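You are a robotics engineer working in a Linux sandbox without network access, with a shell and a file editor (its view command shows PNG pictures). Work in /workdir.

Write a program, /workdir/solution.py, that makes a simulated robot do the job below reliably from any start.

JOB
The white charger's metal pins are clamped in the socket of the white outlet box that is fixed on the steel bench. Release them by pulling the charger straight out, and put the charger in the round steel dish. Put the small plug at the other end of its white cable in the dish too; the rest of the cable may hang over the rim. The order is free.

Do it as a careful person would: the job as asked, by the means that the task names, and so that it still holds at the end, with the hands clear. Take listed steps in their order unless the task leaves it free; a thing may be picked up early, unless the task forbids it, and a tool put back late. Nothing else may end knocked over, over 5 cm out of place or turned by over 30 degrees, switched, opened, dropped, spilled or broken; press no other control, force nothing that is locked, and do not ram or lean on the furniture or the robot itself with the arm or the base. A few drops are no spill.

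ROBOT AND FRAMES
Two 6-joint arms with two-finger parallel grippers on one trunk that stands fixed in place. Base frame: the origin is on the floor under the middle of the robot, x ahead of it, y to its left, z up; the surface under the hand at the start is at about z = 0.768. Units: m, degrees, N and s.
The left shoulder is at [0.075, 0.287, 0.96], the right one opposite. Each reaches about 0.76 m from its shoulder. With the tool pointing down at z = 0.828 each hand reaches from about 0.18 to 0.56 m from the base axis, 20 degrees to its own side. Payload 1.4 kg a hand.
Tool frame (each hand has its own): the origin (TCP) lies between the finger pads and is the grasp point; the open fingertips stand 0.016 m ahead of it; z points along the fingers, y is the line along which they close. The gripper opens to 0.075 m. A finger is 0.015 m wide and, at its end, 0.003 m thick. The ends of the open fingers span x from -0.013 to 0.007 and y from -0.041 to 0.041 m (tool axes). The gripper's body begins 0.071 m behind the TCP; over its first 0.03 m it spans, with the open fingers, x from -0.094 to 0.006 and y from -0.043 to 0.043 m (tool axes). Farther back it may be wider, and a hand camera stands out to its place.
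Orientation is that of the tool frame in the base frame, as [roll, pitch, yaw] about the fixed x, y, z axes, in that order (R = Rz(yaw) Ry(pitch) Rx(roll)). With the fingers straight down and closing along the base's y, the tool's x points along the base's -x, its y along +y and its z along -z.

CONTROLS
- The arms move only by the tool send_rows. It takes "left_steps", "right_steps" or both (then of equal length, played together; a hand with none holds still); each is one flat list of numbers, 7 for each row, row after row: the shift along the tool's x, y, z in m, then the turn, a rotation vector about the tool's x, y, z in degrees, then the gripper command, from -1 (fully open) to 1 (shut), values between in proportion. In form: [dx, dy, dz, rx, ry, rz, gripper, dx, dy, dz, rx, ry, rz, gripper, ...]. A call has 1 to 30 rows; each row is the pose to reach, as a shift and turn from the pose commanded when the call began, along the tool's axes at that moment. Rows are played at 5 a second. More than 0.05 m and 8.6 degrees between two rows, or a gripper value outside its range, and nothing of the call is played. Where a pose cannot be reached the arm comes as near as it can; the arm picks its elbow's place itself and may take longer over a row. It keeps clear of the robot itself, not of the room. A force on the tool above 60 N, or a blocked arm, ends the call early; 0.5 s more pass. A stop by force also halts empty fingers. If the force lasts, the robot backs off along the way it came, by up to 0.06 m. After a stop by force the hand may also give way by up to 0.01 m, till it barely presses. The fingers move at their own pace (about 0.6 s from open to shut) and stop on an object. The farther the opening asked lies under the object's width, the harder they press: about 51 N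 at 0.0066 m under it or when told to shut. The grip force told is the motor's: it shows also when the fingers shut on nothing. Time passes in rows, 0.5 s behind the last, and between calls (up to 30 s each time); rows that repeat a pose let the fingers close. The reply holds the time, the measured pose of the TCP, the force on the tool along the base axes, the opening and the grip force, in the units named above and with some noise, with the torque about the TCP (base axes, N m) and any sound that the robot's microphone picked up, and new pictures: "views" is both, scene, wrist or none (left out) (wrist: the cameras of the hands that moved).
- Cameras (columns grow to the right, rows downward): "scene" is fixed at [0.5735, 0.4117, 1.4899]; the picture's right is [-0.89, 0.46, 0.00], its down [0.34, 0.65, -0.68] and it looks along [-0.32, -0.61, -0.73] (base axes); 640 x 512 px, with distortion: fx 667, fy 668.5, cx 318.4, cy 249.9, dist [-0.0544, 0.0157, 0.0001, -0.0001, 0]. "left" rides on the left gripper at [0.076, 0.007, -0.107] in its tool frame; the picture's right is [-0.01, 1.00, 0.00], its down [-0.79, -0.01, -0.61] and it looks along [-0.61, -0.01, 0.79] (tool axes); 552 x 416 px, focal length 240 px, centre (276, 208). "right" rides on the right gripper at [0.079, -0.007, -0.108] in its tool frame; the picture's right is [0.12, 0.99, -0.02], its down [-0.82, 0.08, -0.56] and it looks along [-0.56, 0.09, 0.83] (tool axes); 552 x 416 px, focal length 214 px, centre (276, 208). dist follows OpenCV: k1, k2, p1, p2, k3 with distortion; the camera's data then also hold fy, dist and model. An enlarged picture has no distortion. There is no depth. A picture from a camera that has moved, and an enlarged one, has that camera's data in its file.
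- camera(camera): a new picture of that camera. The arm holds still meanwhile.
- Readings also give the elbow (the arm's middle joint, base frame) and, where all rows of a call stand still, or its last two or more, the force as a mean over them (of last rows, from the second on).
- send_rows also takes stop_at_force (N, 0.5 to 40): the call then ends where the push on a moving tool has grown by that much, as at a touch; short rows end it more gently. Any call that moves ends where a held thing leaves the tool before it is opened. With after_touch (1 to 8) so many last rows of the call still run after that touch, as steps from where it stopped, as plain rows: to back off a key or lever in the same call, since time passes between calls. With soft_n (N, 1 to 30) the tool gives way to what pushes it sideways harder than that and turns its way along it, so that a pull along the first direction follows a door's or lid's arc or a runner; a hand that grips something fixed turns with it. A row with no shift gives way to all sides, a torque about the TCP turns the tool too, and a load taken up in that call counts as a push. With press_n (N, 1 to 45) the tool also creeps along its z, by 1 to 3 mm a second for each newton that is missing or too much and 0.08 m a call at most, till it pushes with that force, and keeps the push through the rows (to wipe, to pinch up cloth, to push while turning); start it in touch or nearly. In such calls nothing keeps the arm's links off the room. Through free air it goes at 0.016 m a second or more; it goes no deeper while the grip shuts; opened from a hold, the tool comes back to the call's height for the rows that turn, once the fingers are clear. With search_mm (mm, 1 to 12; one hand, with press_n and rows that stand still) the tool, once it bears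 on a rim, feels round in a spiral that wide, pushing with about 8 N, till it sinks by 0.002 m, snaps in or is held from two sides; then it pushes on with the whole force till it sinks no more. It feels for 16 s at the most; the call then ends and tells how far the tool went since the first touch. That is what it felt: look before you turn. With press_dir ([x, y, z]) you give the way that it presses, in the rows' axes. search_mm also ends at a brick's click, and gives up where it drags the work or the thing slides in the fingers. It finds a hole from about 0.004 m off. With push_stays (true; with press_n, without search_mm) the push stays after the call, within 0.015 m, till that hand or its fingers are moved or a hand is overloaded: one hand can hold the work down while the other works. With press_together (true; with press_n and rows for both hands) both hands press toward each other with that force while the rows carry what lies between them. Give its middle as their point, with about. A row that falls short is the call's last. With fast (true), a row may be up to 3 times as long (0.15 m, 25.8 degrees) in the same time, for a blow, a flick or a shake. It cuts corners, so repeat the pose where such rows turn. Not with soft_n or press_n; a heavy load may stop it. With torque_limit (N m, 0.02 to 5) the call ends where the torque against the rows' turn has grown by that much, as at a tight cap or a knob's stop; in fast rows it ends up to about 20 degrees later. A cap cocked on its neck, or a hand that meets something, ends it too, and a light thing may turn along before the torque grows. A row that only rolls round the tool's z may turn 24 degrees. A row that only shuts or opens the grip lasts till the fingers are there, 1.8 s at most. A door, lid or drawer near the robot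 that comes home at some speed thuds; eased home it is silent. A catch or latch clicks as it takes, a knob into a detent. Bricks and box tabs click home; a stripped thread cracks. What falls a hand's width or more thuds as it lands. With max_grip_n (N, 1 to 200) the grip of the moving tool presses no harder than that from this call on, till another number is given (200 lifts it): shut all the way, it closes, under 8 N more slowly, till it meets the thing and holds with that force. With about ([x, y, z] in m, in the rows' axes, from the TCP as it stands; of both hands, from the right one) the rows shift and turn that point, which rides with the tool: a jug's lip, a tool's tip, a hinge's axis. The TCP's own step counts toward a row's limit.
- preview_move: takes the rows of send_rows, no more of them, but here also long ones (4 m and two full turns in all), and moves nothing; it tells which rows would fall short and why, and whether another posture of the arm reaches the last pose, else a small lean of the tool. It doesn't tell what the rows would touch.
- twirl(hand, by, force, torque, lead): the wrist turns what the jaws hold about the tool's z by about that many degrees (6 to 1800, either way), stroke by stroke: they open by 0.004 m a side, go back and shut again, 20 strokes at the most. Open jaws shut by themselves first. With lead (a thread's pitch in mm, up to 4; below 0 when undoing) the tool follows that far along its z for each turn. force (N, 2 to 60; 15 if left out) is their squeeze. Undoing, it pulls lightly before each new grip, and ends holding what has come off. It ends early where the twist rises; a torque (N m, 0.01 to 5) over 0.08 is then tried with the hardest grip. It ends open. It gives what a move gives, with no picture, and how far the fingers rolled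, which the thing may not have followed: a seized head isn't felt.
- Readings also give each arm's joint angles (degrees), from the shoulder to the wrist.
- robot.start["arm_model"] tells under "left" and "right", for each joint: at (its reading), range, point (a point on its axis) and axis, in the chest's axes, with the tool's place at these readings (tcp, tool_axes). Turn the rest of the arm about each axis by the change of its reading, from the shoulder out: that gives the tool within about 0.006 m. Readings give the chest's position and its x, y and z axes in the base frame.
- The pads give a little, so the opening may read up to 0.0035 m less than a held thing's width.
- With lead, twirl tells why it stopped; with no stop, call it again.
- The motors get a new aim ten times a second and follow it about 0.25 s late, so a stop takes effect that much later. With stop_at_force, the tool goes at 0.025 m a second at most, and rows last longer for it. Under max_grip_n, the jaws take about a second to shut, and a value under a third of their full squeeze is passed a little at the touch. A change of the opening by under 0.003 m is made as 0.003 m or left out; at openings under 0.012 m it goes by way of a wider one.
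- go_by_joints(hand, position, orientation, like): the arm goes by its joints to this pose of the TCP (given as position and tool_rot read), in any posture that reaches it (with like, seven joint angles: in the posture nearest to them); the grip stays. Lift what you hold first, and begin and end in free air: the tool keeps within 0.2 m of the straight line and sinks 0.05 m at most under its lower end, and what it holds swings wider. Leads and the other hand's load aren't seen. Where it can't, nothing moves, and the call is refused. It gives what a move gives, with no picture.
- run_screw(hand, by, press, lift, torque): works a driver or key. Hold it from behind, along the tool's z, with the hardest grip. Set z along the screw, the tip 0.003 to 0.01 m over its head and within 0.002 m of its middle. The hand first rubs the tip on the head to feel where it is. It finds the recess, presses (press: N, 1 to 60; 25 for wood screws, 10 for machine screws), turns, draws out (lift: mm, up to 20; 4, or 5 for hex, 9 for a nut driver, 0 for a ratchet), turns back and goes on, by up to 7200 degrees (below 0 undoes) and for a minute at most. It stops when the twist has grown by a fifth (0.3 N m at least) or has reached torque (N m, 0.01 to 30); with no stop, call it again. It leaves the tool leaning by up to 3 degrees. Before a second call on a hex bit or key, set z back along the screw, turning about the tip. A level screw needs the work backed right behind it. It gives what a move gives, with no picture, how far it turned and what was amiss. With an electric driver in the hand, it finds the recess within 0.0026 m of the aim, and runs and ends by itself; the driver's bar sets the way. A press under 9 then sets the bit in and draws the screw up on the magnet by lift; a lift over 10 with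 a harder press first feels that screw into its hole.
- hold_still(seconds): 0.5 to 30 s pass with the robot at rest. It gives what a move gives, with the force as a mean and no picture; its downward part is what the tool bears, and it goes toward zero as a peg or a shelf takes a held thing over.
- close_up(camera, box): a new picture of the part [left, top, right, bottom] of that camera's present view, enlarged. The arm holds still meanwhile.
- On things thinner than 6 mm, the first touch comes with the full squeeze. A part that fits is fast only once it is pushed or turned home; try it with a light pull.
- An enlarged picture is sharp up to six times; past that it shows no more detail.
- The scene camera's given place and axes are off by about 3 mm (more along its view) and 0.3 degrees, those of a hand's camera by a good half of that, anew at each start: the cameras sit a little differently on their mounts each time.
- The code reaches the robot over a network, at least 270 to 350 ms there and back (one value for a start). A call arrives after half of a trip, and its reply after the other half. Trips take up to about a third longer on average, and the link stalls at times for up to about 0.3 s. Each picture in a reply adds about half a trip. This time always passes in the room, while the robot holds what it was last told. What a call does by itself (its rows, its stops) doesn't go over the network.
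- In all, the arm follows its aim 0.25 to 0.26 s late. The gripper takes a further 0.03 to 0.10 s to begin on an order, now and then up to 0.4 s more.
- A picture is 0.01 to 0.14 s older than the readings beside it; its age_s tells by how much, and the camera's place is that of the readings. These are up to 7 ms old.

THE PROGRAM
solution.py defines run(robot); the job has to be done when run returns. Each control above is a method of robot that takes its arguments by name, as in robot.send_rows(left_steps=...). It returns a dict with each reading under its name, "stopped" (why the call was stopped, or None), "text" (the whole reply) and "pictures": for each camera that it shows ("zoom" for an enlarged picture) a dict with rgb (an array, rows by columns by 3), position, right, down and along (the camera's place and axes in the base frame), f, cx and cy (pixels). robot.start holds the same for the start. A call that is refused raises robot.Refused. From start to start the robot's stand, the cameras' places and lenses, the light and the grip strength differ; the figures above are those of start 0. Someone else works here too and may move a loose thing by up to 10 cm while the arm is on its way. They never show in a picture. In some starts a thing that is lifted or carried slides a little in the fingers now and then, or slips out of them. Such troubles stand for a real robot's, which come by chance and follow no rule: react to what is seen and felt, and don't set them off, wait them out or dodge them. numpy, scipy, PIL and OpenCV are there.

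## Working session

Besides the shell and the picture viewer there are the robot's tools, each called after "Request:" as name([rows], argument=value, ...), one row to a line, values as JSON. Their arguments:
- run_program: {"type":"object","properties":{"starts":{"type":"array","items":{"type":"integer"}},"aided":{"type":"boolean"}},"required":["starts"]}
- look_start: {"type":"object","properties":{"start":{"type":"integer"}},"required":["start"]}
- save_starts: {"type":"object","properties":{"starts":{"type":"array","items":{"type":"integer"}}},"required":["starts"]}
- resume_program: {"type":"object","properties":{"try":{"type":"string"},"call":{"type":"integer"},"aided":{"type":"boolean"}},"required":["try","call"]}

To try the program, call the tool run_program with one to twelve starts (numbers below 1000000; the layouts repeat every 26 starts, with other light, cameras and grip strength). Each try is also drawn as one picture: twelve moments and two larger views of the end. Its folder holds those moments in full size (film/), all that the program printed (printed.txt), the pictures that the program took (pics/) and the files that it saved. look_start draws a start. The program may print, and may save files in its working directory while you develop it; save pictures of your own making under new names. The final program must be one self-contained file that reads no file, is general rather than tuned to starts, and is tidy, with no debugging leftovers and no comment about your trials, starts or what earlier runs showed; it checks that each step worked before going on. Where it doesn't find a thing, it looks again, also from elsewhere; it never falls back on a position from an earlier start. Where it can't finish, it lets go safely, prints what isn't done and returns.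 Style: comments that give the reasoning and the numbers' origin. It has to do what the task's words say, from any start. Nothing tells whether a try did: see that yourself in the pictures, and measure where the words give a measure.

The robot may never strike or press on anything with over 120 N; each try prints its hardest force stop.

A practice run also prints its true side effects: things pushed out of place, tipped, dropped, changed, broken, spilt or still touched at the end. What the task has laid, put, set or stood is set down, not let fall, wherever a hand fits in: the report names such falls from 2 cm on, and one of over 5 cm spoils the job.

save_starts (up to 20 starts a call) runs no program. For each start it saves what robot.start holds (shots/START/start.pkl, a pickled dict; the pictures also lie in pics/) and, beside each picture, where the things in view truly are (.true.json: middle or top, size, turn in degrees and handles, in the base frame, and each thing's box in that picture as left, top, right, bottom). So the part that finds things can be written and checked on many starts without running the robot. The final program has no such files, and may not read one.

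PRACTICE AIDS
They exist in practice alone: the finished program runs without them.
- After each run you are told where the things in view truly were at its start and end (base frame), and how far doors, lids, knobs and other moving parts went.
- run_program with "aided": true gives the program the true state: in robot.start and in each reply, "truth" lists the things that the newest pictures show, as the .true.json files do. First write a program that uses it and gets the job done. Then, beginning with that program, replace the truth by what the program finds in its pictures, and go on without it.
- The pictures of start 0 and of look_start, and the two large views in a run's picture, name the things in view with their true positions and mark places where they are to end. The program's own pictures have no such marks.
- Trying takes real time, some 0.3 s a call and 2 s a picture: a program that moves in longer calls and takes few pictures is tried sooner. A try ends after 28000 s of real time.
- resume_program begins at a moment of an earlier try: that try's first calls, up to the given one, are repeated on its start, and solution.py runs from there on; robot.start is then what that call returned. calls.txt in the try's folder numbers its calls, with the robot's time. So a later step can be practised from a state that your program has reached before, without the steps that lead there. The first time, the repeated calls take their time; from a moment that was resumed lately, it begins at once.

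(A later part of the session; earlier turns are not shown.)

View /workdir/dev/m0.png

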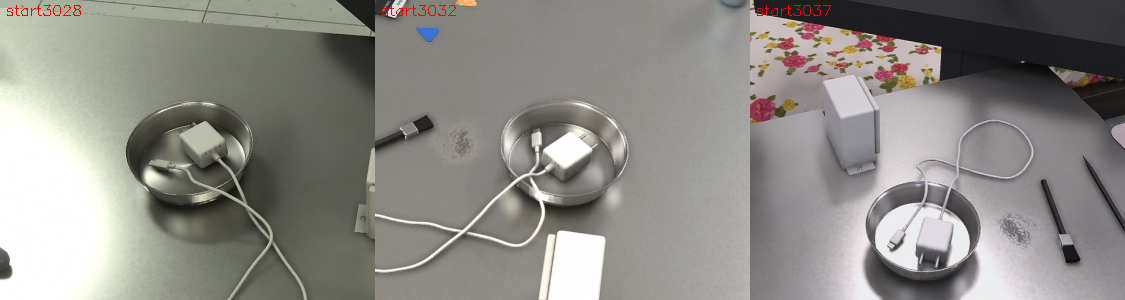

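Request:
run_program(starts=[4004,4005,4006,4007,4008,4009,4010,4011,4012,4013,4014,4015])

```text
start 4004: the program ran to its end; ended at 189 s after 100 calls; force stops 0; side effects: none; picture: runs/040_start4004/film.png
truly, at the start (base frame, m): white charger middle [0.353, 0.009, 0.82], turned 133.0 degrees; steel parts dish middle [0.476, -0.156, 0.788], turned 133.0 degrees; charging plug middle [0.511, 0.012, 0.771], turned -126.0 degrees; white charging lead middle [0.462, 0.132, 0.774]
truly, at the end (base frame, m): white charger middle [0.493, -0.158, 0.795], turned -160.0 degrees; steel parts dish middle [0.476, -0.157, 0.788], turned 133.0 degrees; charging plug middle [0.471, -0.193, 0.787], turned -164.0 degrees; spray button middle [0.567, -0.507, 0.892], slid to -0.0 (shut 0.0, open 0.005); screen cleaner bottle middle [0.567, -0.507, 0.823], turned 117.0 degrees
truly, parts that move: spray button slides from 0 (shut) to 5 (open) mm: -0 at the start, -0 to -0 on the way, -0 at the end

start 4005: the program ran to its end; ended at 175 s after 94 calls; force stops 0; side effects: none; picture: runs/040_start4005/film.png
truly, at the start (base frame, m): white charger middle [0.369, 0.01, 0.811], turned 136.0 degrees; steel parts dish middle [0.5, -0.15, 0.781], turned 136.0 degrees; charging plug middle [0.567, -0.018, 0.762], turned -76.0 degrees; white charging lead middle [0.493, 0.079, 0.765]
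truly, at the end (base frame, m): white charger middle [0.483, -0.159, 0.787], turned 179.0 degrees; steel parts dish middle [0.5, -0.15, 0.781], turned 136.0 degrees; charging plug middle [0.538, -0.159, 0.78], turned -136.0 degrees; screen cleaner bottle middle [0.561, -0.594, 0.814], turned 169.0 degrees
truly, parts that move: spray button slides from 0 (shut) to 5 (open) mm: -0 at the start, -0 to -0 on the way, -0 at the end

start 4006: the program ran to its end; ended at 178 s after 93 calls; force stops 0; side effects: none; picture: runs/040_start4006/film.png
truly, at the start (base frame, m): white charger middle [0.33, -0.009, 0.811], turned 136.0 degrees; steel parts dish middle [0.462, -0.167, 0.778], turned 136.0 degrees; charging plug middle [0.502, -0.005, 0.762], turned -88.0 degrees; white charging lead middle [0.438, 0.063, 0.765]
truly, at the end (base frame, m): white charger middle [0.456, -0.175, 0.786], turned -154.0 degrees; steel parts dish middle [0.462, -0.167, 0.778], turned 137.0 degrees; charging plug middle [0.44, -0.205, 0.777], turned -157.0 degrees; spray button middle [0.531, -0.536, 0.882], slid to -0.0 (shut 0.0, open 0.005); screen cleaner bottle middle [0.531, -0.536, 0.814], turned 155.0 degrees
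truly, parts that move: spray button slides from 0 (shut) to 5 (open) mm: -0 at the start, -0 to -0 on the way, -0 at the end

start 4007: the program ran to its end; ended at 188 s after 95 calls; force stops 0; side effects: none; picture: runs/040_start4007/film.png
truly, at the start (base frame, m): white charger middle [0.391, -0.016, 0.812], turned 133.0 degrees; steel parts dish middle [0.514, -0.181, 0.781], turned 133.0 degrees; charging plug middle [0.494, -0.028, 0.764], turned -179.0 degrees; white charging lead middle [0.511, 0.076, 0.767]
truly, at the end (base frame, m): white charger middle [0.512, -0.189, 0.789], turned -160.0 degrees; steel parts dish middle [0.514, -0.181, 0.781], turned 133.0 degrees; charging plug middle [0.486, -0.202, 0.778], turned 176.0 degrees

start 4008: the program ran to its end; ended at 166 s after 90 calls; force stops 0; side effects: none; picture: runs/040_start4008/film.png
truly, at the start (base frame, m): white charger middle [0.325, -0.009, 0.814], turned 140.0 degrees; steel parts dish middle [0.466, -0.16, 0.782], turned 140.0 degrees; charging plug middle [0.535, 0.001, 0.766], turned -116.0 degrees; white charging lead middle [0.447, 0.082, 0.768]; small dust brush middle [0.642, -0.045, 0.766], turned -51.0 degrees
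truly, at the end (base frame, m): white charger middle [0.451, -0.174, 0.791], turned -172.0 degrees; steel parts dish middle [0.467, -0.161, 0.782], turned 139.0 degrees; charging plug middle [0.498, -0.181, 0.781], turned -159.0 degrees; spray button middle [0.6, -0.518, 0.886], slid to -0.0 (shut 0.0, open 0.005); screen cleaner bottle middle [0.6, -0.518, 0.817], turned 166.0 degrees
truly, parts that move: spray button slides from 0 (shut) to 5 (open) mm: -0 at the start, -0 to -0 on the way, -0 at the end

start 4009: the program ran to its end; ended at 192 s after 97 calls; force stops 0; side effects: none; picture: runs/040_start4009/film.png
truly, at the start (base frame, m): white charger middle [0.351, 0.035, 0.813], turned 141.0 degrees; steel parts dish middle [0.495, -0.112, 0.782], turned 141.0 degrees; charging plug middle [0.51, 0.015, 0.765], turned 177.0 degrees; white charging lead middle [0.436, 0.158, 0.767]
truly, at the end (base frame, m): white charger middle [0.496, -0.12, 0.79], turned -160.0 degrees; steel parts dish middle [0.495, -0.112, 0.782], turned 141.0 degrees; charging plug middle [0.468, -0.13, 0.778], turned 167.0 degrees; spray button middle [0.617, -0.565, 0.885], slid to -0.0 (shut 0.0, open 0.005); screen cleaner bottle middle [0.617, -0.565, 0.816], turned 96.0 degrees
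truly, parts that move: spray button slides from 0 (shut) to 5 (open) mm: -0 at the start, -0 to -0 on the way, -0 at the end

start 4010: the program ran to its end; ended at 174 s after 97 calls; force stops 0; side effects: none; picture: runs/040_start4010/film.png
truly, at the start (base frame, m): white charger middle [0.451, 0.439, 0.828], turned 128.0 degrees; steel parts dish middle [0.559, 0.263, 0.798], turned 128.0 degrees; charging plug middle [0.623, 0.432, 0.779], turned -178.0 degrees; spray button middle [0.563, -0.169, 0.9], slid to -0.0 (shut 0.0, open 0.005); screen cleaner bottle middle [0.563, -0.169, 0.831], turned 139.0 degrees; white charging lead middle [0.597, 0.53, 0.782]
truly, at the end (base frame, m): white charger middle [0.577, 0.252, 0.805], turned -179.0 degrees; steel parts dish middle [0.559, 0.263, 0.798], turned 128.0 degrees; charging plug middle [0.53, 0.239, 0.797], turned 166.0 degrees; white charging lead middle [0.581, 0.398, 0.793]; spray button middle [0.563, -0.169, 0.9], slid to -0.0 (shut 0.0, open 0.005); screen cleaner bottle middle [0.563, -0.169, 0.831], turned 139.0 degrees
truly, parts that move: spray button slides from 0 (shut) to 5 (open) mm: -0 at the start, -0 to -0 on the way, -0 at the end

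start 4011: the program ran to its end; ended at 180 s after 91 calls; force stops 0; side effects: none; picture: runs/040_start4011/film.png
truly, at the start (base frame, m): white charger middle [0.32, -0.051, 0.818], turned 133.0 degrees; steel parts dish middle [0.443, -0.217, 0.786], turned 133.0 degrees; charging plug middle [0.497, -0.018, 0.769], turned -110.0 degrees; white charging lead middle [0.418, 0.049, 0.771]; small dust brush middle [0.592, -0.15, 0.77], turned -26.0 degrees; spray button middle [0.506, -0.582, 0.889], slid to -0.0 (shut 0.0, open 0.005); screen cleaner bottle middle [0.506, -0.582, 0.821], turned 120.0 degrees; blue opening pick middle [0.698, -0.232, 0.766], turned 129.0 degrees
truly, at the end (base frame, m): white charger middle [0.457, -0.224, 0.792], turned -170.0 degrees; steel parts dish middle [0.443, -0.217, 0.786], turned 133.0 degrees; charging plug middle [0.424, -0.246, 0.786], turned -170.0 degrees; spray button middle [0.506, -0.582, 0.889], slid to -0.0 (shut 0.0, open 0.005); screen cleaner bottle middle [0.506, -0.582, 0.821], turned 120.0 degrees; white charging lead middle [0.44, -0.072, 0.783]
truly, parts that move: spray button slides from 0 (shut) to 5 (open) mm: -0 at the start, -0 to -0 on the way, -0 at the end

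start 4012: the program ran to its end; ended at 188 s after 95 calls; force stops 0; side effects: none; picture: runs/040_start4012/film.png
truly, at the start (base frame, m): white charger middle [0.339, -0.028, 0.816], turned 136.0 degrees; steel parts dish middle [0.471, -0.187, 0.786], turned 136.0 degrees; charging plug middle [0.519, -0.078, 0.767], turned -140.0 degrees; white charging lead middle [0.48, 0.052, 0.77]
truly, at the end (base frame, m): white charger middle [0.486, -0.189, 0.795], turned -169.0 degrees; steel parts dish middle [0.471, -0.187, 0.786], turned 136.0 degrees; charging plug middle [0.452, -0.214, 0.785], turned -174.0 degrees; screen cleaner bottle middle [0.563, -0.657, 0.819], turned 99.0 degrees

start 4013: the program ran to its end; ended at 196 s after 96 calls; force stops 0; side effects: none; picture: runs/040_start4013/film.png
truly, at the start (base frame, m): white charger middle [0.351, 0.031, 0.814], turned 138.0 degrees; steel parts dish middle [0.486, -0.125, 0.782], turned 138.0 degrees; charging plug middle [0.493, -0.003, 0.765], turned -90.0 degrees; white charging lead middle [0.434, 0.126, 0.768]
truly, at the end (base frame, m): white charger middle [0.478, -0.135, 0.789], turned -172.0 degrees; steel parts dish middle [0.486, -0.125, 0.782], turned 138.0 degrees; charging plug middle [0.522, -0.119, 0.78], turned -117.0 degrees; white charging lead middle [0.474, 0.03, 0.779]; spray button middle [0.604, -0.561, 0.886], slid to -0.0 (shut 0.0, open 0.005); screen cleaner bottle middle [0.604, -0.561, 0.817], turned 111.0 degrees
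truly, parts that move: spray button slides from 0 (shut) to 5 (open) mm: -0 at the start, -0 to -0 on the way, -0 at the end

start 4014: the program ran to its end; ended at 205 s after 108 calls; force stops 0; side effects: none; picture: runs/040_start4014/film.png
truly, at the start (base frame, m): white charger middle [0.476, 0.419, 0.822], turned 97.0 degrees; steel parts dish middle [0.476, 0.212, 0.793], turned 97.0 degrees; charging plug middle [0.54, 0.296, 0.774], turned -110.0 degrees; spray button middle [0.238, -0.173, 0.894], slid to -0.0 (shut 0.0, open 0.005); screen cleaner bottle middle [0.238, -0.173, 0.825], turned 48.0 degrees; magnifying glass middle [0.591, -0.109, 0.78], turned -153.0 degrees; microfibre cloth middle [0.65, -0.482, 0.773], its own corners [[0.833, -0.631, 0.774], [0.799, -0.309, 0.775], [0.477, -0.338, 0.773], [0.512, -0.659, 0.776]], 100% lying open; blue phone back cover middle [0.716, -0.175, 0.774], turned 136.0 degrees; broken orange pick middle [0.653, -0.001, 0.771], turned 63.0 degrees; white charging lead middle [0.592, 0.445, 0.776]
truly, at the end (base frame, m): white charger middle [0.453, 0.212, 0.799], turned 156.0 degrees; steel parts dish middle [0.476, 0.212, 0.793], turned 96.0 degrees; charging plug middle [0.514, 0.2, 0.791], turned -145.0 degrees; spray button middle [0.238, -0.173, 0.894], slid to -0.0 (shut 0.0, open 0.005); screen cleaner bottle middle [0.238, -0.173, 0.825], turned 48.0 degrees; white charging lead middle [0.554, 0.345, 0.786]
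truly, parts that move: spray button slides from 0 (shut) to 5 (open) mm: -0 at the start, -0 to -0 on the way, -0 at the end

start 4015: the program ran to its end; ended at 164 s after 88 calls; force stops 0; side effects: none; picture: runs/040_start4015/film.png
truly, at the start (base frame, m): white charger middle [0.317, -0.057, 0.819], turned 131.0 degrees; steel parts dish middle [0.433, -0.228, 0.786], turned 131.0 degrees; charging plug middle [0.414, -0.065, 0.77], turned 174.0 degrees; white charging lead middle [0.449, 0.024, 0.773]; small dust brush middle [0.642, -0.175, 0.771], turned -64.0 degrees
truly, at the end (base frame, m): white charger middle [0.438, -0.236, 0.794], turned -159.0 degrees; steel parts dish middle [0.433, -0.228, 0.786], turned 131.0 degrees; charging plug middle [0.402, -0.252, 0.785], turned 167.0 degrees; screen cleaner bottle middle [0.45, -0.651, 0.822], turned -170.0 degrees; white charging lead middle [0.441, -0.099, 0.782]
```

Request:
run_program(starts=[4016,4017,4018,4019,4020,4021,4022,4023,4024,4025,4026,4027])

```text
start 4016: the program ran to its end; ended at 192 s after 97 calls; force stops 0; side effects: none; picture: runs/041_start4016/film.png
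truly, at the start (base frame, m): white charger middle [0.35, -0.023, 0.818], turned 135.0 degrees; steel parts dish middle [0.477, -0.186, 0.788], turned 135.0 degrees; charging plug middle [0.476, -0.075, 0.769], turned -111.0 degrees; white charging lead middle [0.451, 0.085, 0.772]
truly, at the end (base frame, m): white charger middle [0.474, -0.18, 0.797], turned 177.0 degrees; steel parts dish middle [0.477, -0.186, 0.788], turned 135.0 degrees; charging plug middle [0.471, -0.223, 0.784], turned -142.0 degrees
truly, parts that move: spray button slides from 0 (shut) to 5 (open) mm: -0 at the start, -0 to -0 on the way, -0 at the end

start 4017: the program ran to its end; ended at 179 s after 96 calls; force stops 0; side effects: none; picture: runs/041_start4017/film.png
truly, at the start (base frame, m): white charger middle [0.549, 0.3, 0.828], turned 92.0 degrees; steel parts dish middle [0.531, 0.094, 0.797], turned 92.0 degrees; charging plug middle [0.647, 0.162, 0.779], turned 175.0 degrees; spray button middle [0.272, -0.233, 0.899], slid to -0.0 (shut 0.0, open 0.005); screen cleaner bottle middle [0.272, -0.233, 0.831], turned 85.0 degrees; magnifying glass middle [0.596, -0.188, 0.785], turned -127.0 degrees; blue phone back cover middle [0.744, -0.316, 0.779], turned 117.0 degrees; broken orange pick middle [0.738, -0.183, 0.776], turned 2.0 degrees; microfibre cloth middle [0.645, -0.612, 0.778], its own corners [[0.815, -0.776, 0.779], [0.808, -0.453, 0.78], [0.485, -0.454, 0.779], [0.492, -0.777, 0.781]], 100% lying open; new phone battery middle [0.774, -0.156, 0.777], turned 63.0 degrees; blue opening pick middle [0.741, -0.071, 0.776], turned 91.0 degrees
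truly, at the end (base frame, m): white charger middle [0.539, 0.079, 0.805], turned 141.0 degrees; steel parts dish middle [0.529, 0.096, 0.797], turned 92.0 degrees; charging plug middle [0.499, 0.091, 0.797], turned 143.0 degrees; spray button middle [0.272, -0.233, 0.899], slid to -0.0 (shut 0.0, open 0.005); screen cleaner bottle middle [0.272, -0.233, 0.831], turned 85.0 degrees
truly, parts that move: spray button slides from 0 (shut) to 5 (open) mm: -0 at the start, -0 to -0 on the way, -0 at the end

start 4018: the program ran to its end; ended at 197 s after 96 calls; force stops 0; side effects: none; picture: runs/041_start4018/film.png
truly, at the start (base frame, m): white charger middle [0.41, -0.114, 0.827], turned -140.0 degrees; steel parts dish middle [0.581, 0.001, 0.796], turned -140.0 degrees; charging plug middle [0.442, 0.075, 0.779], turned -3.0 degrees; white charging lead middle [0.317, 0.007, 0.781]; black pry stick middle [0.41, 0.26, 0.778], turned -153.0 degrees; small dust brush middle [0.499, 0.13, 0.779], turned 86.0 degrees; blue opening pick middle [0.495, 0.247, 0.776], turned -122.0 degrees
truly, at the end (base frame, m): white charger middle [0.576, -0.014, 0.809], turned -133.0 degrees; steel parts dish middle [0.581, 0.001, 0.796], turned -140.0 degrees; charging plug middle [0.602, 0.022, 0.793], turned -17.0 degrees; green phone middle [0.427, 0.435, 0.782], turned 128.0 degrees; table mat middle [0.376, 0.544, 0.776], turned -140.0 degrees; black pry stick middle [0.41, 0.26, 0.778], turned -153.0 degrees; white sim card middle [0.547, 0.367, 0.776], turned -74.0 degrees; blue opening pick middle [0.495, 0.247, 0.776], turned -122.0 degrees; yellow sim card middle [0.577, 0.372, 0.776], turned -155.0 degrees; black glasses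 middle [0.562, 0.624, 0.796], turned -96.0 degrees; black glasses left arm middle [0.566, 0.619, 0.784], turned to -0.0 degrees (shut 0.0, open 84.0); new phone battery middle [0.612, 0.352, 0.778], turned -104.0 degrees; small dust brush middle [0.499, 0.13, 0.779], turned 86.0 degrees
truly, parts that move: black glasses left arm turns from 0 (shut) to 84 (open) degrees: -0 at the start, -0 to -0 on the way, -0 at the end

start 4019: the program ran to its end; ended at 255 s after 129 calls; force stops 0; side effects: none; picture: runs/041_start4019/film.png
truly, at the start (base frame, m): white charger middle [0.468, -0.038, 0.812], turned -130.0 degrees; steel parts dish middle [0.618, 0.104, 0.78], turned -130.0 degrees; charging plug middle [0.458, 0.163, 0.764], turned -61.0 degrees; white charging lead middle [0.35, 0.069, 0.766]; small dust brush middle [0.526, 0.266, 0.764], turned 88.0 degrees; black pry stick middle [0.481, 0.365, 0.763], turned -131.0 degrees; blue opening pick middle [0.561, 0.335, 0.761], turned -73.0 degrees; yellow sim card middle [0.551, 0.374, 0.761], turned 171.0 degrees; green phone middle [0.392, 0.505, 0.767], turned 138.0 degrees
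truly, at the end (base frame, m): white charger middle [0.614, 0.119, 0.787], turned -89.0 degrees; steel parts dish middle [0.617, 0.104, 0.78], turned -130.0 degrees; charging plug middle [0.641, 0.08, 0.778], turned -97.0 degrees; green phone middle [0.392, 0.505, 0.767], turned 138.0 degrees; table mat middle [0.324, 0.604, 0.761], turned -130.0 degrees; black pry stick middle [0.481, 0.365, 0.763], turned -131.0 degrees; yellow sim card middle [0.551, 0.374, 0.761], turned 171.0 degrees; small dust brush middle [0.526, 0.266, 0.764], turned 88.0 degrees; blue opening pick middle [0.561, 0.335, 0.761], turned -73.0 degrees; new phone battery middle [0.588, 0.512, 0.762], turned -134.0 degrees; white sim card middle [0.614, 0.42, 0.761], turned -154.0 degrees
truly, parts that move: spray button slides from 0 (shut) to 5 (open) mm: -0 at the start, -0 to -0 on the way, -0 at the end

start 4020: the program ran to its end; ended at 2094 s after 653 calls; force stops 0; side effects: none; picture: runs/041_start4020/film.png
truly, at the start (base frame, m): 
truly, at the end (base frame, m): 
truly, parts that move: red glasses left arm turns from 0 (shut) to 84 (open) degrees: -0 at the start, -0 to -0 on the way, -0 at the end; black glasses right arm turns from 0 (shut) to 84 (open) degrees: -0 at the start, -0 to -0 on the way, -0 at the end; black glasses left arm turns from 0 (shut) to 84 (open) degrees: -0 at the start, -0 to -0 on the way, -0 at the end; glasses case lid turns from 0 (shut) to 95 (open) degrees: -0 at the start, -0 to -0 on the way, -0 at the end; red glasses right arm turns from 0 (shut) to 84 (open) degrees: -0 at the start, -0 to -0 on the way, -0 at the end
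With the plug: the hand's camera does not see it.
With the plug: the hand's camera does not see it.
With the plug: the hand's camera does not see it.
With the plug: the fingers shut to 0.0000 m, so not on it.
With the plug: the fingers shut to 0.0000 m, so not on it.
With the plug: the plug is nowhere to be seen.
Not done: the plug was not seen to lie in the dish.

start 4021: the program ran to its end; ended at 170 s after 88 calls; force stops 0; side effects: none; picture: runs/041_start4021/film.png
truly, at the start (base frame, m): white charger middle [0.373, -0.049, 0.82], turned 129.0 degrees; steel parts dish middle [0.482, -0.224, 0.789], turned 129.0 degrees; charging plug middle [0.498, -0.121, 0.771], turned -172.0 degrees; white charging lead middle [0.517, 0.022, 0.774]; small dust brush middle [0.63, -0.096, 0.772], turned -89.0 degrees
truly, at the end (base frame, m): white charger middle [0.462, -0.224, 0.796], turned 158.0 degrees; steel parts dish middle [0.482, -0.224, 0.789], turned 129.0 degrees; charging plug middle [0.508, -0.248, 0.788], turned -177.0 degrees; screen cleaner bottle middle [0.599, -0.615, 0.823], turned 91.0 degrees
truly, parts that move: spray button slides from 0 (shut) to 5 (open) mm: -0 at the start, -0 to -0 on the way, -0 at the end

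start 4022: the program ran to its end; ended at 239 s after 129 calls; force stops 0; side effects: none; picture: runs/041_start4022/film.png
truly, at the start (base frame, m): white charger middle [0.412, -0.021, 0.824], turned -130.0 degrees; steel parts dish middle [0.561, 0.122, 0.792], turned -130.0 degrees; charging plug middle [0.438, 0.169, 0.775], turned -29.0 degrees; white charging lead middle [0.313, 0.09, 0.778]; small dust brush middle [0.418, 0.249, 0.776], turned 25.0 degrees; black pry stick middle [0.399, 0.334, 0.775], turned -131.0 degrees; blue opening pick middle [0.515, 0.339, 0.772], turned -57.0 degrees; yellow sim card middle [0.497, 0.428, 0.772], turned 166.0 degrees; green phone middle [0.333, 0.522, 0.779], turned 138.0 degrees
truly, at the end (base frame, m): white charger middle [0.557, 0.139, 0.799], turned -72.0 degrees; steel parts dish middle [0.56, 0.125, 0.792], turned -130.0 degrees; charging plug middle [0.589, 0.112, 0.791], turned -75.0 degrees; green phone middle [0.333, 0.522, 0.779], turned 138.0 degrees; black pry stick middle [0.399, 0.334, 0.775], turned -131.0 degrees; table mat middle [0.264, 0.62, 0.773], turned -130.0 degrees; precision screwdriver middle [0.1, 0.603, 0.778], turned 2.0 degrees; rear frame middle [0.168, 0.655, 0.78], turned -133.0 degrees; opened phone middle [0.168, 0.655, 0.777], turned -133.0 degrees; yellow sim card middle [0.497, 0.428, 0.772], turned 166.0 degrees; small dust brush middle [0.418, 0.249, 0.776], turned 25.0 degrees; white sim card middle [0.496, 0.527, 0.772], turned -69.0 degrees; blue opening pick middle [0.515, 0.339, 0.772], turned -57.0 degrees; new phone battery middle [0.565, 0.478, 0.773], turned -173.0 degrees; black glasses middle [0.433, 0.732, 0.793], turned -86.0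 degrees; broken orange pick middle [0.59, 0.407, 0.772], turned 132.0 degrees
truly, parts that move: spray button slides from 0 (shut) to 5 (open) mm: -0 at the start, -0 to -0 on the way, -0 at the end

start 4023: the program ran to its end; ended at 199 s after 98 calls; force stops 0; side effects: none; picture: runs/041_start4023/film.png
truly, at the start (base frame, m): white charger middle [0.313, -0.011, 0.813], turned 134.0 degrees; steel parts dish middle [0.44, -0.174, 0.783], turned 134.0 degrees; charging plug middle [0.487, -0.017, 0.764], turned -133.0 degrees; white charging lead middle [0.43, 0.082, 0.767]
truly, at the end (base frame, m): white charger middle [0.453, -0.178, 0.789], turned -170.0 degrees; steel parts dish middle [0.44, -0.174, 0.783], turned 134.0 degrees; charging plug middle [0.419, -0.201, 0.783], turned -172.0 degrees; spray button middle [0.549, -0.535, 0.884], slid to -0.0 (shut 0.0, open 0.005); screen cleaner bottle middle [0.549, -0.535, 0.816], turned -172.0 degrees
truly, parts that move: spray button slides from 0 (shut) to 5 (open) mm: -0 at the start, -0 to -0 on the way, -0 at the end

start 4024: the program ran to its end; ended at 197 s after 99 calls; force stops 0; side effects: none; picture: runs/041_start4024/film.png
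truly, at the start (base frame, m): white charger middle [0.343, -0.009, 0.812], turned 139.0 degrees; steel parts dish middle [0.481, -0.162, 0.782], turned 139.0 degrees; charging plug middle [0.493, -0.029, 0.763], turned -133.0 degrees; white charging lead middle [0.43, 0.092, 0.765]; small dust brush middle [0.628, -0.026, 0.764], turned -7.0 degrees
truly, at the end (base frame, m): white charger middle [0.498, -0.167, 0.788], turned -170.0 degrees; steel parts dish middle [0.482, -0.162, 0.782], turned 139.0 degrees; charging plug middle [0.47, -0.194, 0.781], turned -163.0 degrees; spray button middle [0.586, -0.563, 0.883], slid to -0.0 (shut 0.0, open 0.005); screen cleaner bottle middle [0.586, -0.563, 0.815], turned 82.0 degrees
truly, parts that move: spray button slides from 0 (shut) to 5 (open) mm: -0 at the start, -0 to -0 on the way, -0 at the end

start 4025: the program ran to its end; ended at 280 s after 140 calls; force stops 0; side effects: none; picture: runs/041_start4025/film.png
truly, at the start (base frame, m): white charger middle [0.41, -0.076, 0.826], turned -141.0 degrees; steel parts dish middle [0.584, 0.036, 0.794], turned -141.0 degrees; charging plug middle [0.464, 0.056, 0.777], turned -89.0 degrees; white charging lead middle [0.318, 0.046, 0.779]; black pry stick middle [0.423, 0.249, 0.777], turned -153.0 degrees; small dust brush middle [0.49, 0.191, 0.778], turned 22.0 degrees
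truly, at the end (base frame, m): white charger middle [0.597, 0.052, 0.8], turned -91.0 degrees; steel parts dish middle [0.583, 0.036, 0.794], turned -141.0 degrees; charging plug middle [0.61, 0.017, 0.791], turned -93.0 degrees; black pry stick middle [0.423, 0.249, 0.777], turned -153.0 degrees; white charging lead middle [0.445, 0.055, 0.79]; small dust brush middle [0.49, 0.191, 0.778], turned 22.0 degrees; green phone middle [0.436, 0.472, 0.781], turned 127.0 degrees

start 4026: the program ran to its end; ended at 185 s after 96 calls; force stops 0; side effects: none; picture: runs/041_start4026/film.png
truly, at the start (base frame, m): white charger middle [0.417, -0.132, 0.813], turned -141.0 degrees; steel parts dish middle [0.591, -0.022, 0.781], turned -141.0 degrees; charging plug middle [0.429, -0.052, 0.765], turned 3.0 degrees; white charging lead middle [0.367, -0.025, 0.767]; black pry stick middle [0.457, 0.199, 0.764], turned -124.0 degrees; small dust brush middle [0.496, 0.134, 0.765], turned 61.0 degrees; yellow sim card middle [0.584, 0.287, 0.762], turned 175.0 degrees; blue opening pick middle [0.612, 0.233, 0.762], turned -131.0 degrees; green phone middle [0.447, 0.416, 0.768], turned 127.0 degrees; white sim card middle [0.584, 0.352, 0.762], turned -151.0 degrees
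truly, at the end (base frame, m): white charger middle [0.592, -0.051, 0.79], turned -134.0 degrees; steel parts dish middle [0.591, -0.022, 0.781], turned -141.0 degrees; charging plug middle [0.605, 0.008, 0.777], turned -1.0 degrees; table mat middle [0.399, 0.526, 0.762], turned -141.0 degrees; green phone middle [0.447, 0.416, 0.768], turned 127.0 degrees; black pry stick middle [0.457, 0.199, 0.764], turned -124.0 degrees; white sim card middle [0.584, 0.352, 0.762], turned -151.0 degrees; yellow sim card middle [0.584, 0.287, 0.762], turned 175.0 degrees

start 4027: the program ran to its end; ended at 177 s after 93 calls; force stops 0; side effects: none; picture: runs/041_start4027/film.png
truly, at the start (base frame, m): white charger middle [0.37, 0.031, 0.816], turned 142.0 degrees; steel parts dish middle [0.517, -0.115, 0.786], turned 142.0 degrees; charging plug middle [0.522, -0.002, 0.768], turned -120.0 degrees; white charging lead middle [0.467, 0.155, 0.771]
truly, at the end (base frame, m): white charger middle [0.499, -0.127, 0.793], turned -170.0 degrees; steel parts dish middle [0.517, -0.115, 0.786], turned 142.0 degrees; charging plug middle [0.544, -0.121, 0.786], turned -152.0 degrees
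truly, parts that move: spray button slides from 0 (shut) to 5 (open) mm: -0 at the start, -0 to -0 on the way, -0 at the end
```

View /workdir/runs/041_start4020/film.png

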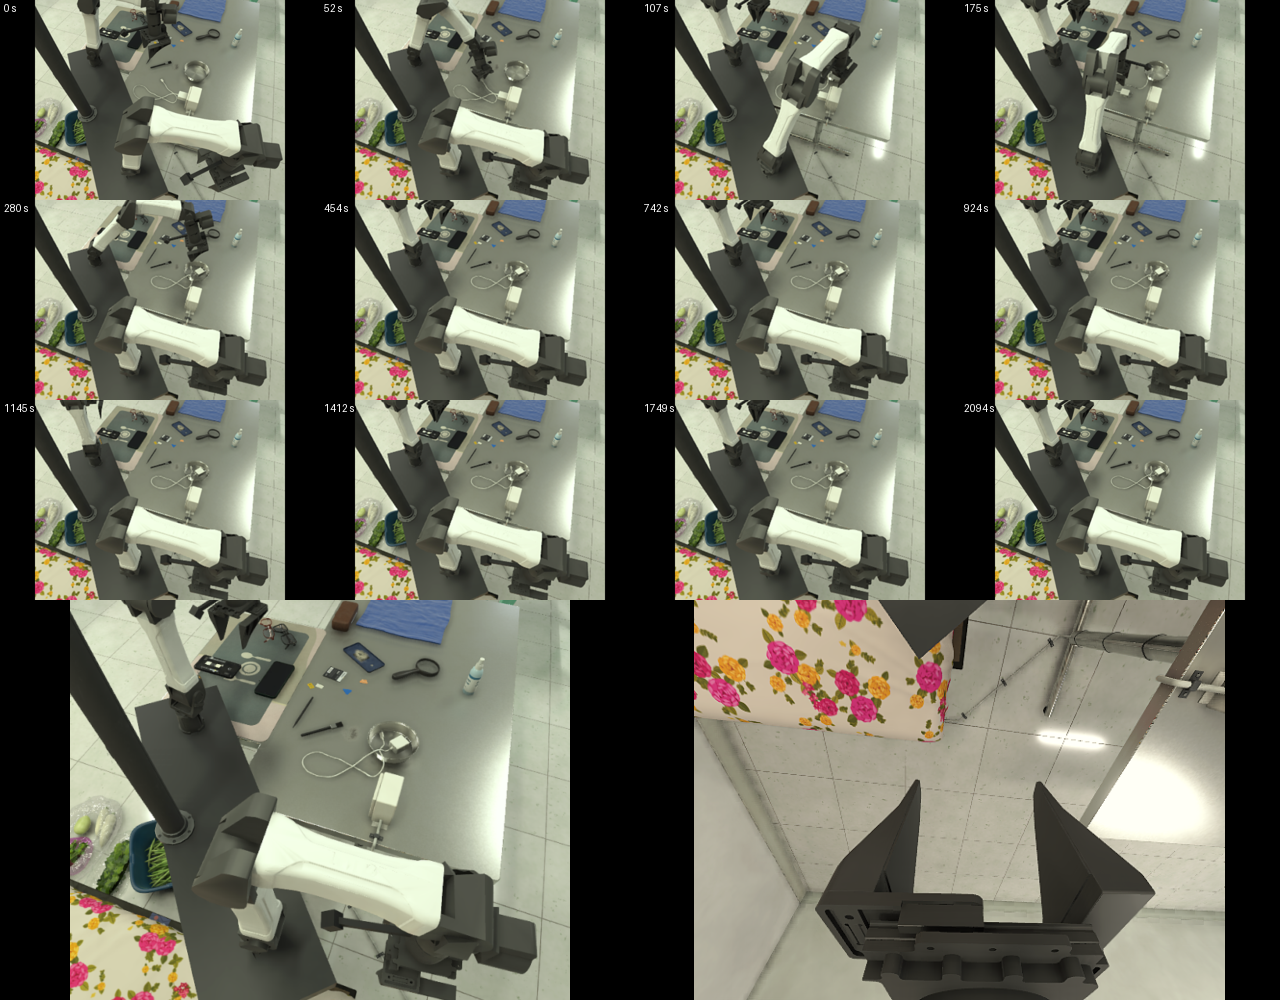

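```bash
cd /workdir && cat runs/041_start4020/printed.txt; ls runs/041_start4020 runs/041_start4020/pics | head -80; ls runs/041_start4020/pics | wc -l; cut -c1-150 runs/041_start4020/calls.txt | sed -n 1,200p
```

```text
With the plug: the hand's camera does not see it.
With the plug: the hand's camera does not see it.
With the plug: the hand's camera does not see it.
With the plug: the fingers shut to 0.0000 m, so not on it.
With the plug: the fingers shut to 0.0000 m, so not on it.
With the plug: the plug is nowhere to be seen.
Not done: the plug was not seen to lie in the dish.
runs/041_start4020:
calls.txt
film
film.png
pics
printed.txt
solution.py

runs/041_start4020/pics:
000_left.json
000_left.png
000_right.json
000_right.png
000_scene.json
000_scene.png
004_zoom.json
004_zoom.png
005_zoom.json
005_zoom.png
006_zoom.json
006_zoom.png
007_zoom.json
007_zoom.png
012_zoom.json
012_zoom.png
016_zoom.json
016_zoom.png
019_zoom.json
019_zoom.png
020_zoom.json
020_zoom.png
024_zoom.json
024_zoom.png
043_zoom.json
043_zoom.png
062_zoom.json
062_zoom.png
065_zoom.json
065_zoom.png
066_zoom.json
066_zoom.png
069_zoom.json
069_zoom.png
074_zoom.json
074_zoom.png
077_zoom.json
077_zoom.png
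119_zoom.json
119_zoom.png
121_zoom.json
121_zoom.png
122_zoom.json
122_zoom.png
125_zoom.json
125_zoom.png
129_zoom.json
129_zoom.png
130_zoom.json
130_zoom.png
133_zoom.json
133_zoom.png
149_zoom.json
149_zoom.png
165_zoom.json
165_zoom.png
167_zoom.json
167_zoom.png
168_zoom.json
168_zoom.png
171_zoom.json
171_zoom.png
172_zoom.json
172_zoom.png
173_zoom.json
173_zoom.png
174_zoom.json
174_zoom.png
177_zoom.json
177_zoom.png
178_zoom.json
882
1 2.9 s send_rows
2 6.6 s send_rows
3 6.9 s close_up
4 9.6 s close_up
5 11.3 s close_up
6 13.3 s close_up
7 16.8 s send_rows
8 19.1 s send_rows
9 19.4 s close_up
10 26.9 s send_rows
11 30.9 s send_rows
12 31.3 s close_up
13 35.4 s send_rows
14 35.8 s close_up
15 37.1 s close_up
16 40.7 s send_rows
17 42.5 s send_rows
18 42.9 s close_up
19 46.4 s send_rows
20 47.6 s send_rows
21 48.7 s send_rows
22 49.8 s send_rows
23 50.8 s send_rows
24 51.9 s send_rows
25 52.9 s send_rows
26 54.0 s send_rows
27 55.0 s send_rows
28 56.1 s send_rows
29 57.9 s send_rows
30 59.0 s send_rows
31 61.9 s send_rows
32 66.0 s send_rows
33 66.3 s close_up
34 69.3 s send_rows
35 70.4 s send_rows
36 71.4 s send_rows
37 72.5 s send_rows
38 73.6 s send_rows
39 74.6 s send_rows
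40 75.9 s send_rows
41 76.9 s send_rows
42 78.0 s send_rows
43 79.8 s send_rows
44 83.1 s send_rows
45 85.2 s send_rows
46 92.0 s send_rows
47 94.3 s send_rows
48 94.6 s close_up
49 98.3 s send_rows
50 98.6 s close_up
51 101.0 s close_up
52 107.4 s send_rows
53 107.7 s close_up
54 115.7 s send_rows
55 117.9 s send_rows
56 119.2 s send_rows
57 119.5 s close_up
58 122.7 s send_rows
59 123.0 s close_up
60 126.5 s send_rows
61 128.0 s send_rows
62 129.2 s send_rows
63 130.5 s send_rows
64 132.3 s send_rows
65 133.4 s send_rows
66 135.3 s send_rows
67 136.7 s send_rows
68 138.2 s send_rows
69 139.8 s send_rows
70 141.5 s send_rows
71 143.3 s send_rows
72 145.4 s send_rows
73 147.4 s send_rows
74 149.5 s send_rows
75 151.9 s send_rows
76 153.6 s send_rows
77 155.4 s send_rows
78 157.3 s send_rows
79 159.3 s send_rows
80 160.6 s send_rows
81 161.6 s send_rows
82 162.7 s send_rows
83 163.7 s send_rows
84 164.8 s send_rows
85 165.8 s send_rows
86 166.9 s send_rows
87 167.9 s send_rows
88 169.0 s send_rows
89 170.9 s send_rows
90 174.5 s send_rows
91 176.6 s send_rows
92 183.4 s send_rows
93 185.1 s send_rows
94 185.4 s close_up
95 189.0 s send_rows
96 189.3 s close_up
97 191.5 s close_up
98 196.8 s send_rows
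99 197.1 s close_up
100 206.3 s send_rows
101 207.9 s send_rows
102 208.3 s close_up
103 209.7 s close_up
104 215.9 s send_rows
105 218.0 s send_rows
106 218.3 s close_up
107 221.6 s send_rows
108 222.9 s send_rows
109 223.9 s send_rows
110 225.1 s send_rows
111 226.1 s send_rows
112 227.2 s send_rows
113 228.3 s send_rows
114 229.3 s send_rows
115 230.4 s send_rows
116 232.4 s send_rows
117 233.5 s send_rows
118 236.5 s send_rows
119 241.2 s send_rows
120 241.5 s close_up
121 244.3 s send_rows
122 245.5 s send_rows
123 246.6 s send_rows
124 247.7 s send_rows
125 248.7 s send_rows
126 249.8 s send_rows
127 250.8 s send_rows
128 252.1 s send_rows
129 253.3 s send_rows
130 256.0 s send_rows
131 259.5 s send_rows
132 261.5 s send_rows
133 266.6 s send_rows
134 266.9 s close_up
135 270.6 s send_rows
136 270.9 s close_up
137 273.2 s close_up
138 279.8 s send_rows
139 280.1 s close_up
140 283.7 s close_up
141 287.2 s close_up
142 289.4 s close_up
143 296.3 s send_rows
144 296.7 s close_up
145 300.4 s close_up
146 304.7 s close_up
147 306.6 s close_up
148 308.2 s close_up
149 316.4 s send_rows
150 320.4 s send_rows
151 320.8 s close_up
152 324.4 s close_up
153 327.5 s close_up
154 329.7 s close_up
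155 331.5 s close_up
156 334.7 s send_rows
157 340.8 s send_rows
158 341.1 s close_up
159 347.3 s close_up
160 352.3 s close_up
161 358.0 s close_up
162 361.3 s close_up
163 366.4 s close_up
164 368.1 s close_up
165 372.3 s close_up
166 376.8 s close_up
167 380.6 s close_up
168 384.2 s close_up
169 387.3 s close_up
170 389.2 s close_up
171 391.2 s close_up
172 393.6 s close_up
173 395.6 s close_up
174 397.2 s close_up
175 398.9 s close_up
176 405.9 s close_up
177 411.1 s close_up
178 416.6 s close_up
179 422.8 s close_up
180 429.2 s close_up
181 431.4 s close_up
182 436.4 s close_up
183 441.3 s close_up
184 446.5 s close_up
185 449.2 s close_up
186 454.3 s close_up
187 458.5 s close_up
188 462.3 s close_up
189 467.6 s close_up
190 471.5 s close_up
191 473.4 s close_up
192 477.4 s close_up
193 482.0 s close_up
194 485.0 s close_up
195 487.4 s close_up
196 492.2 s close_up
197 496.1 s close_up
198 500.3 s close_up
199 502.3 s close_up
200 505.2 s close_up
```

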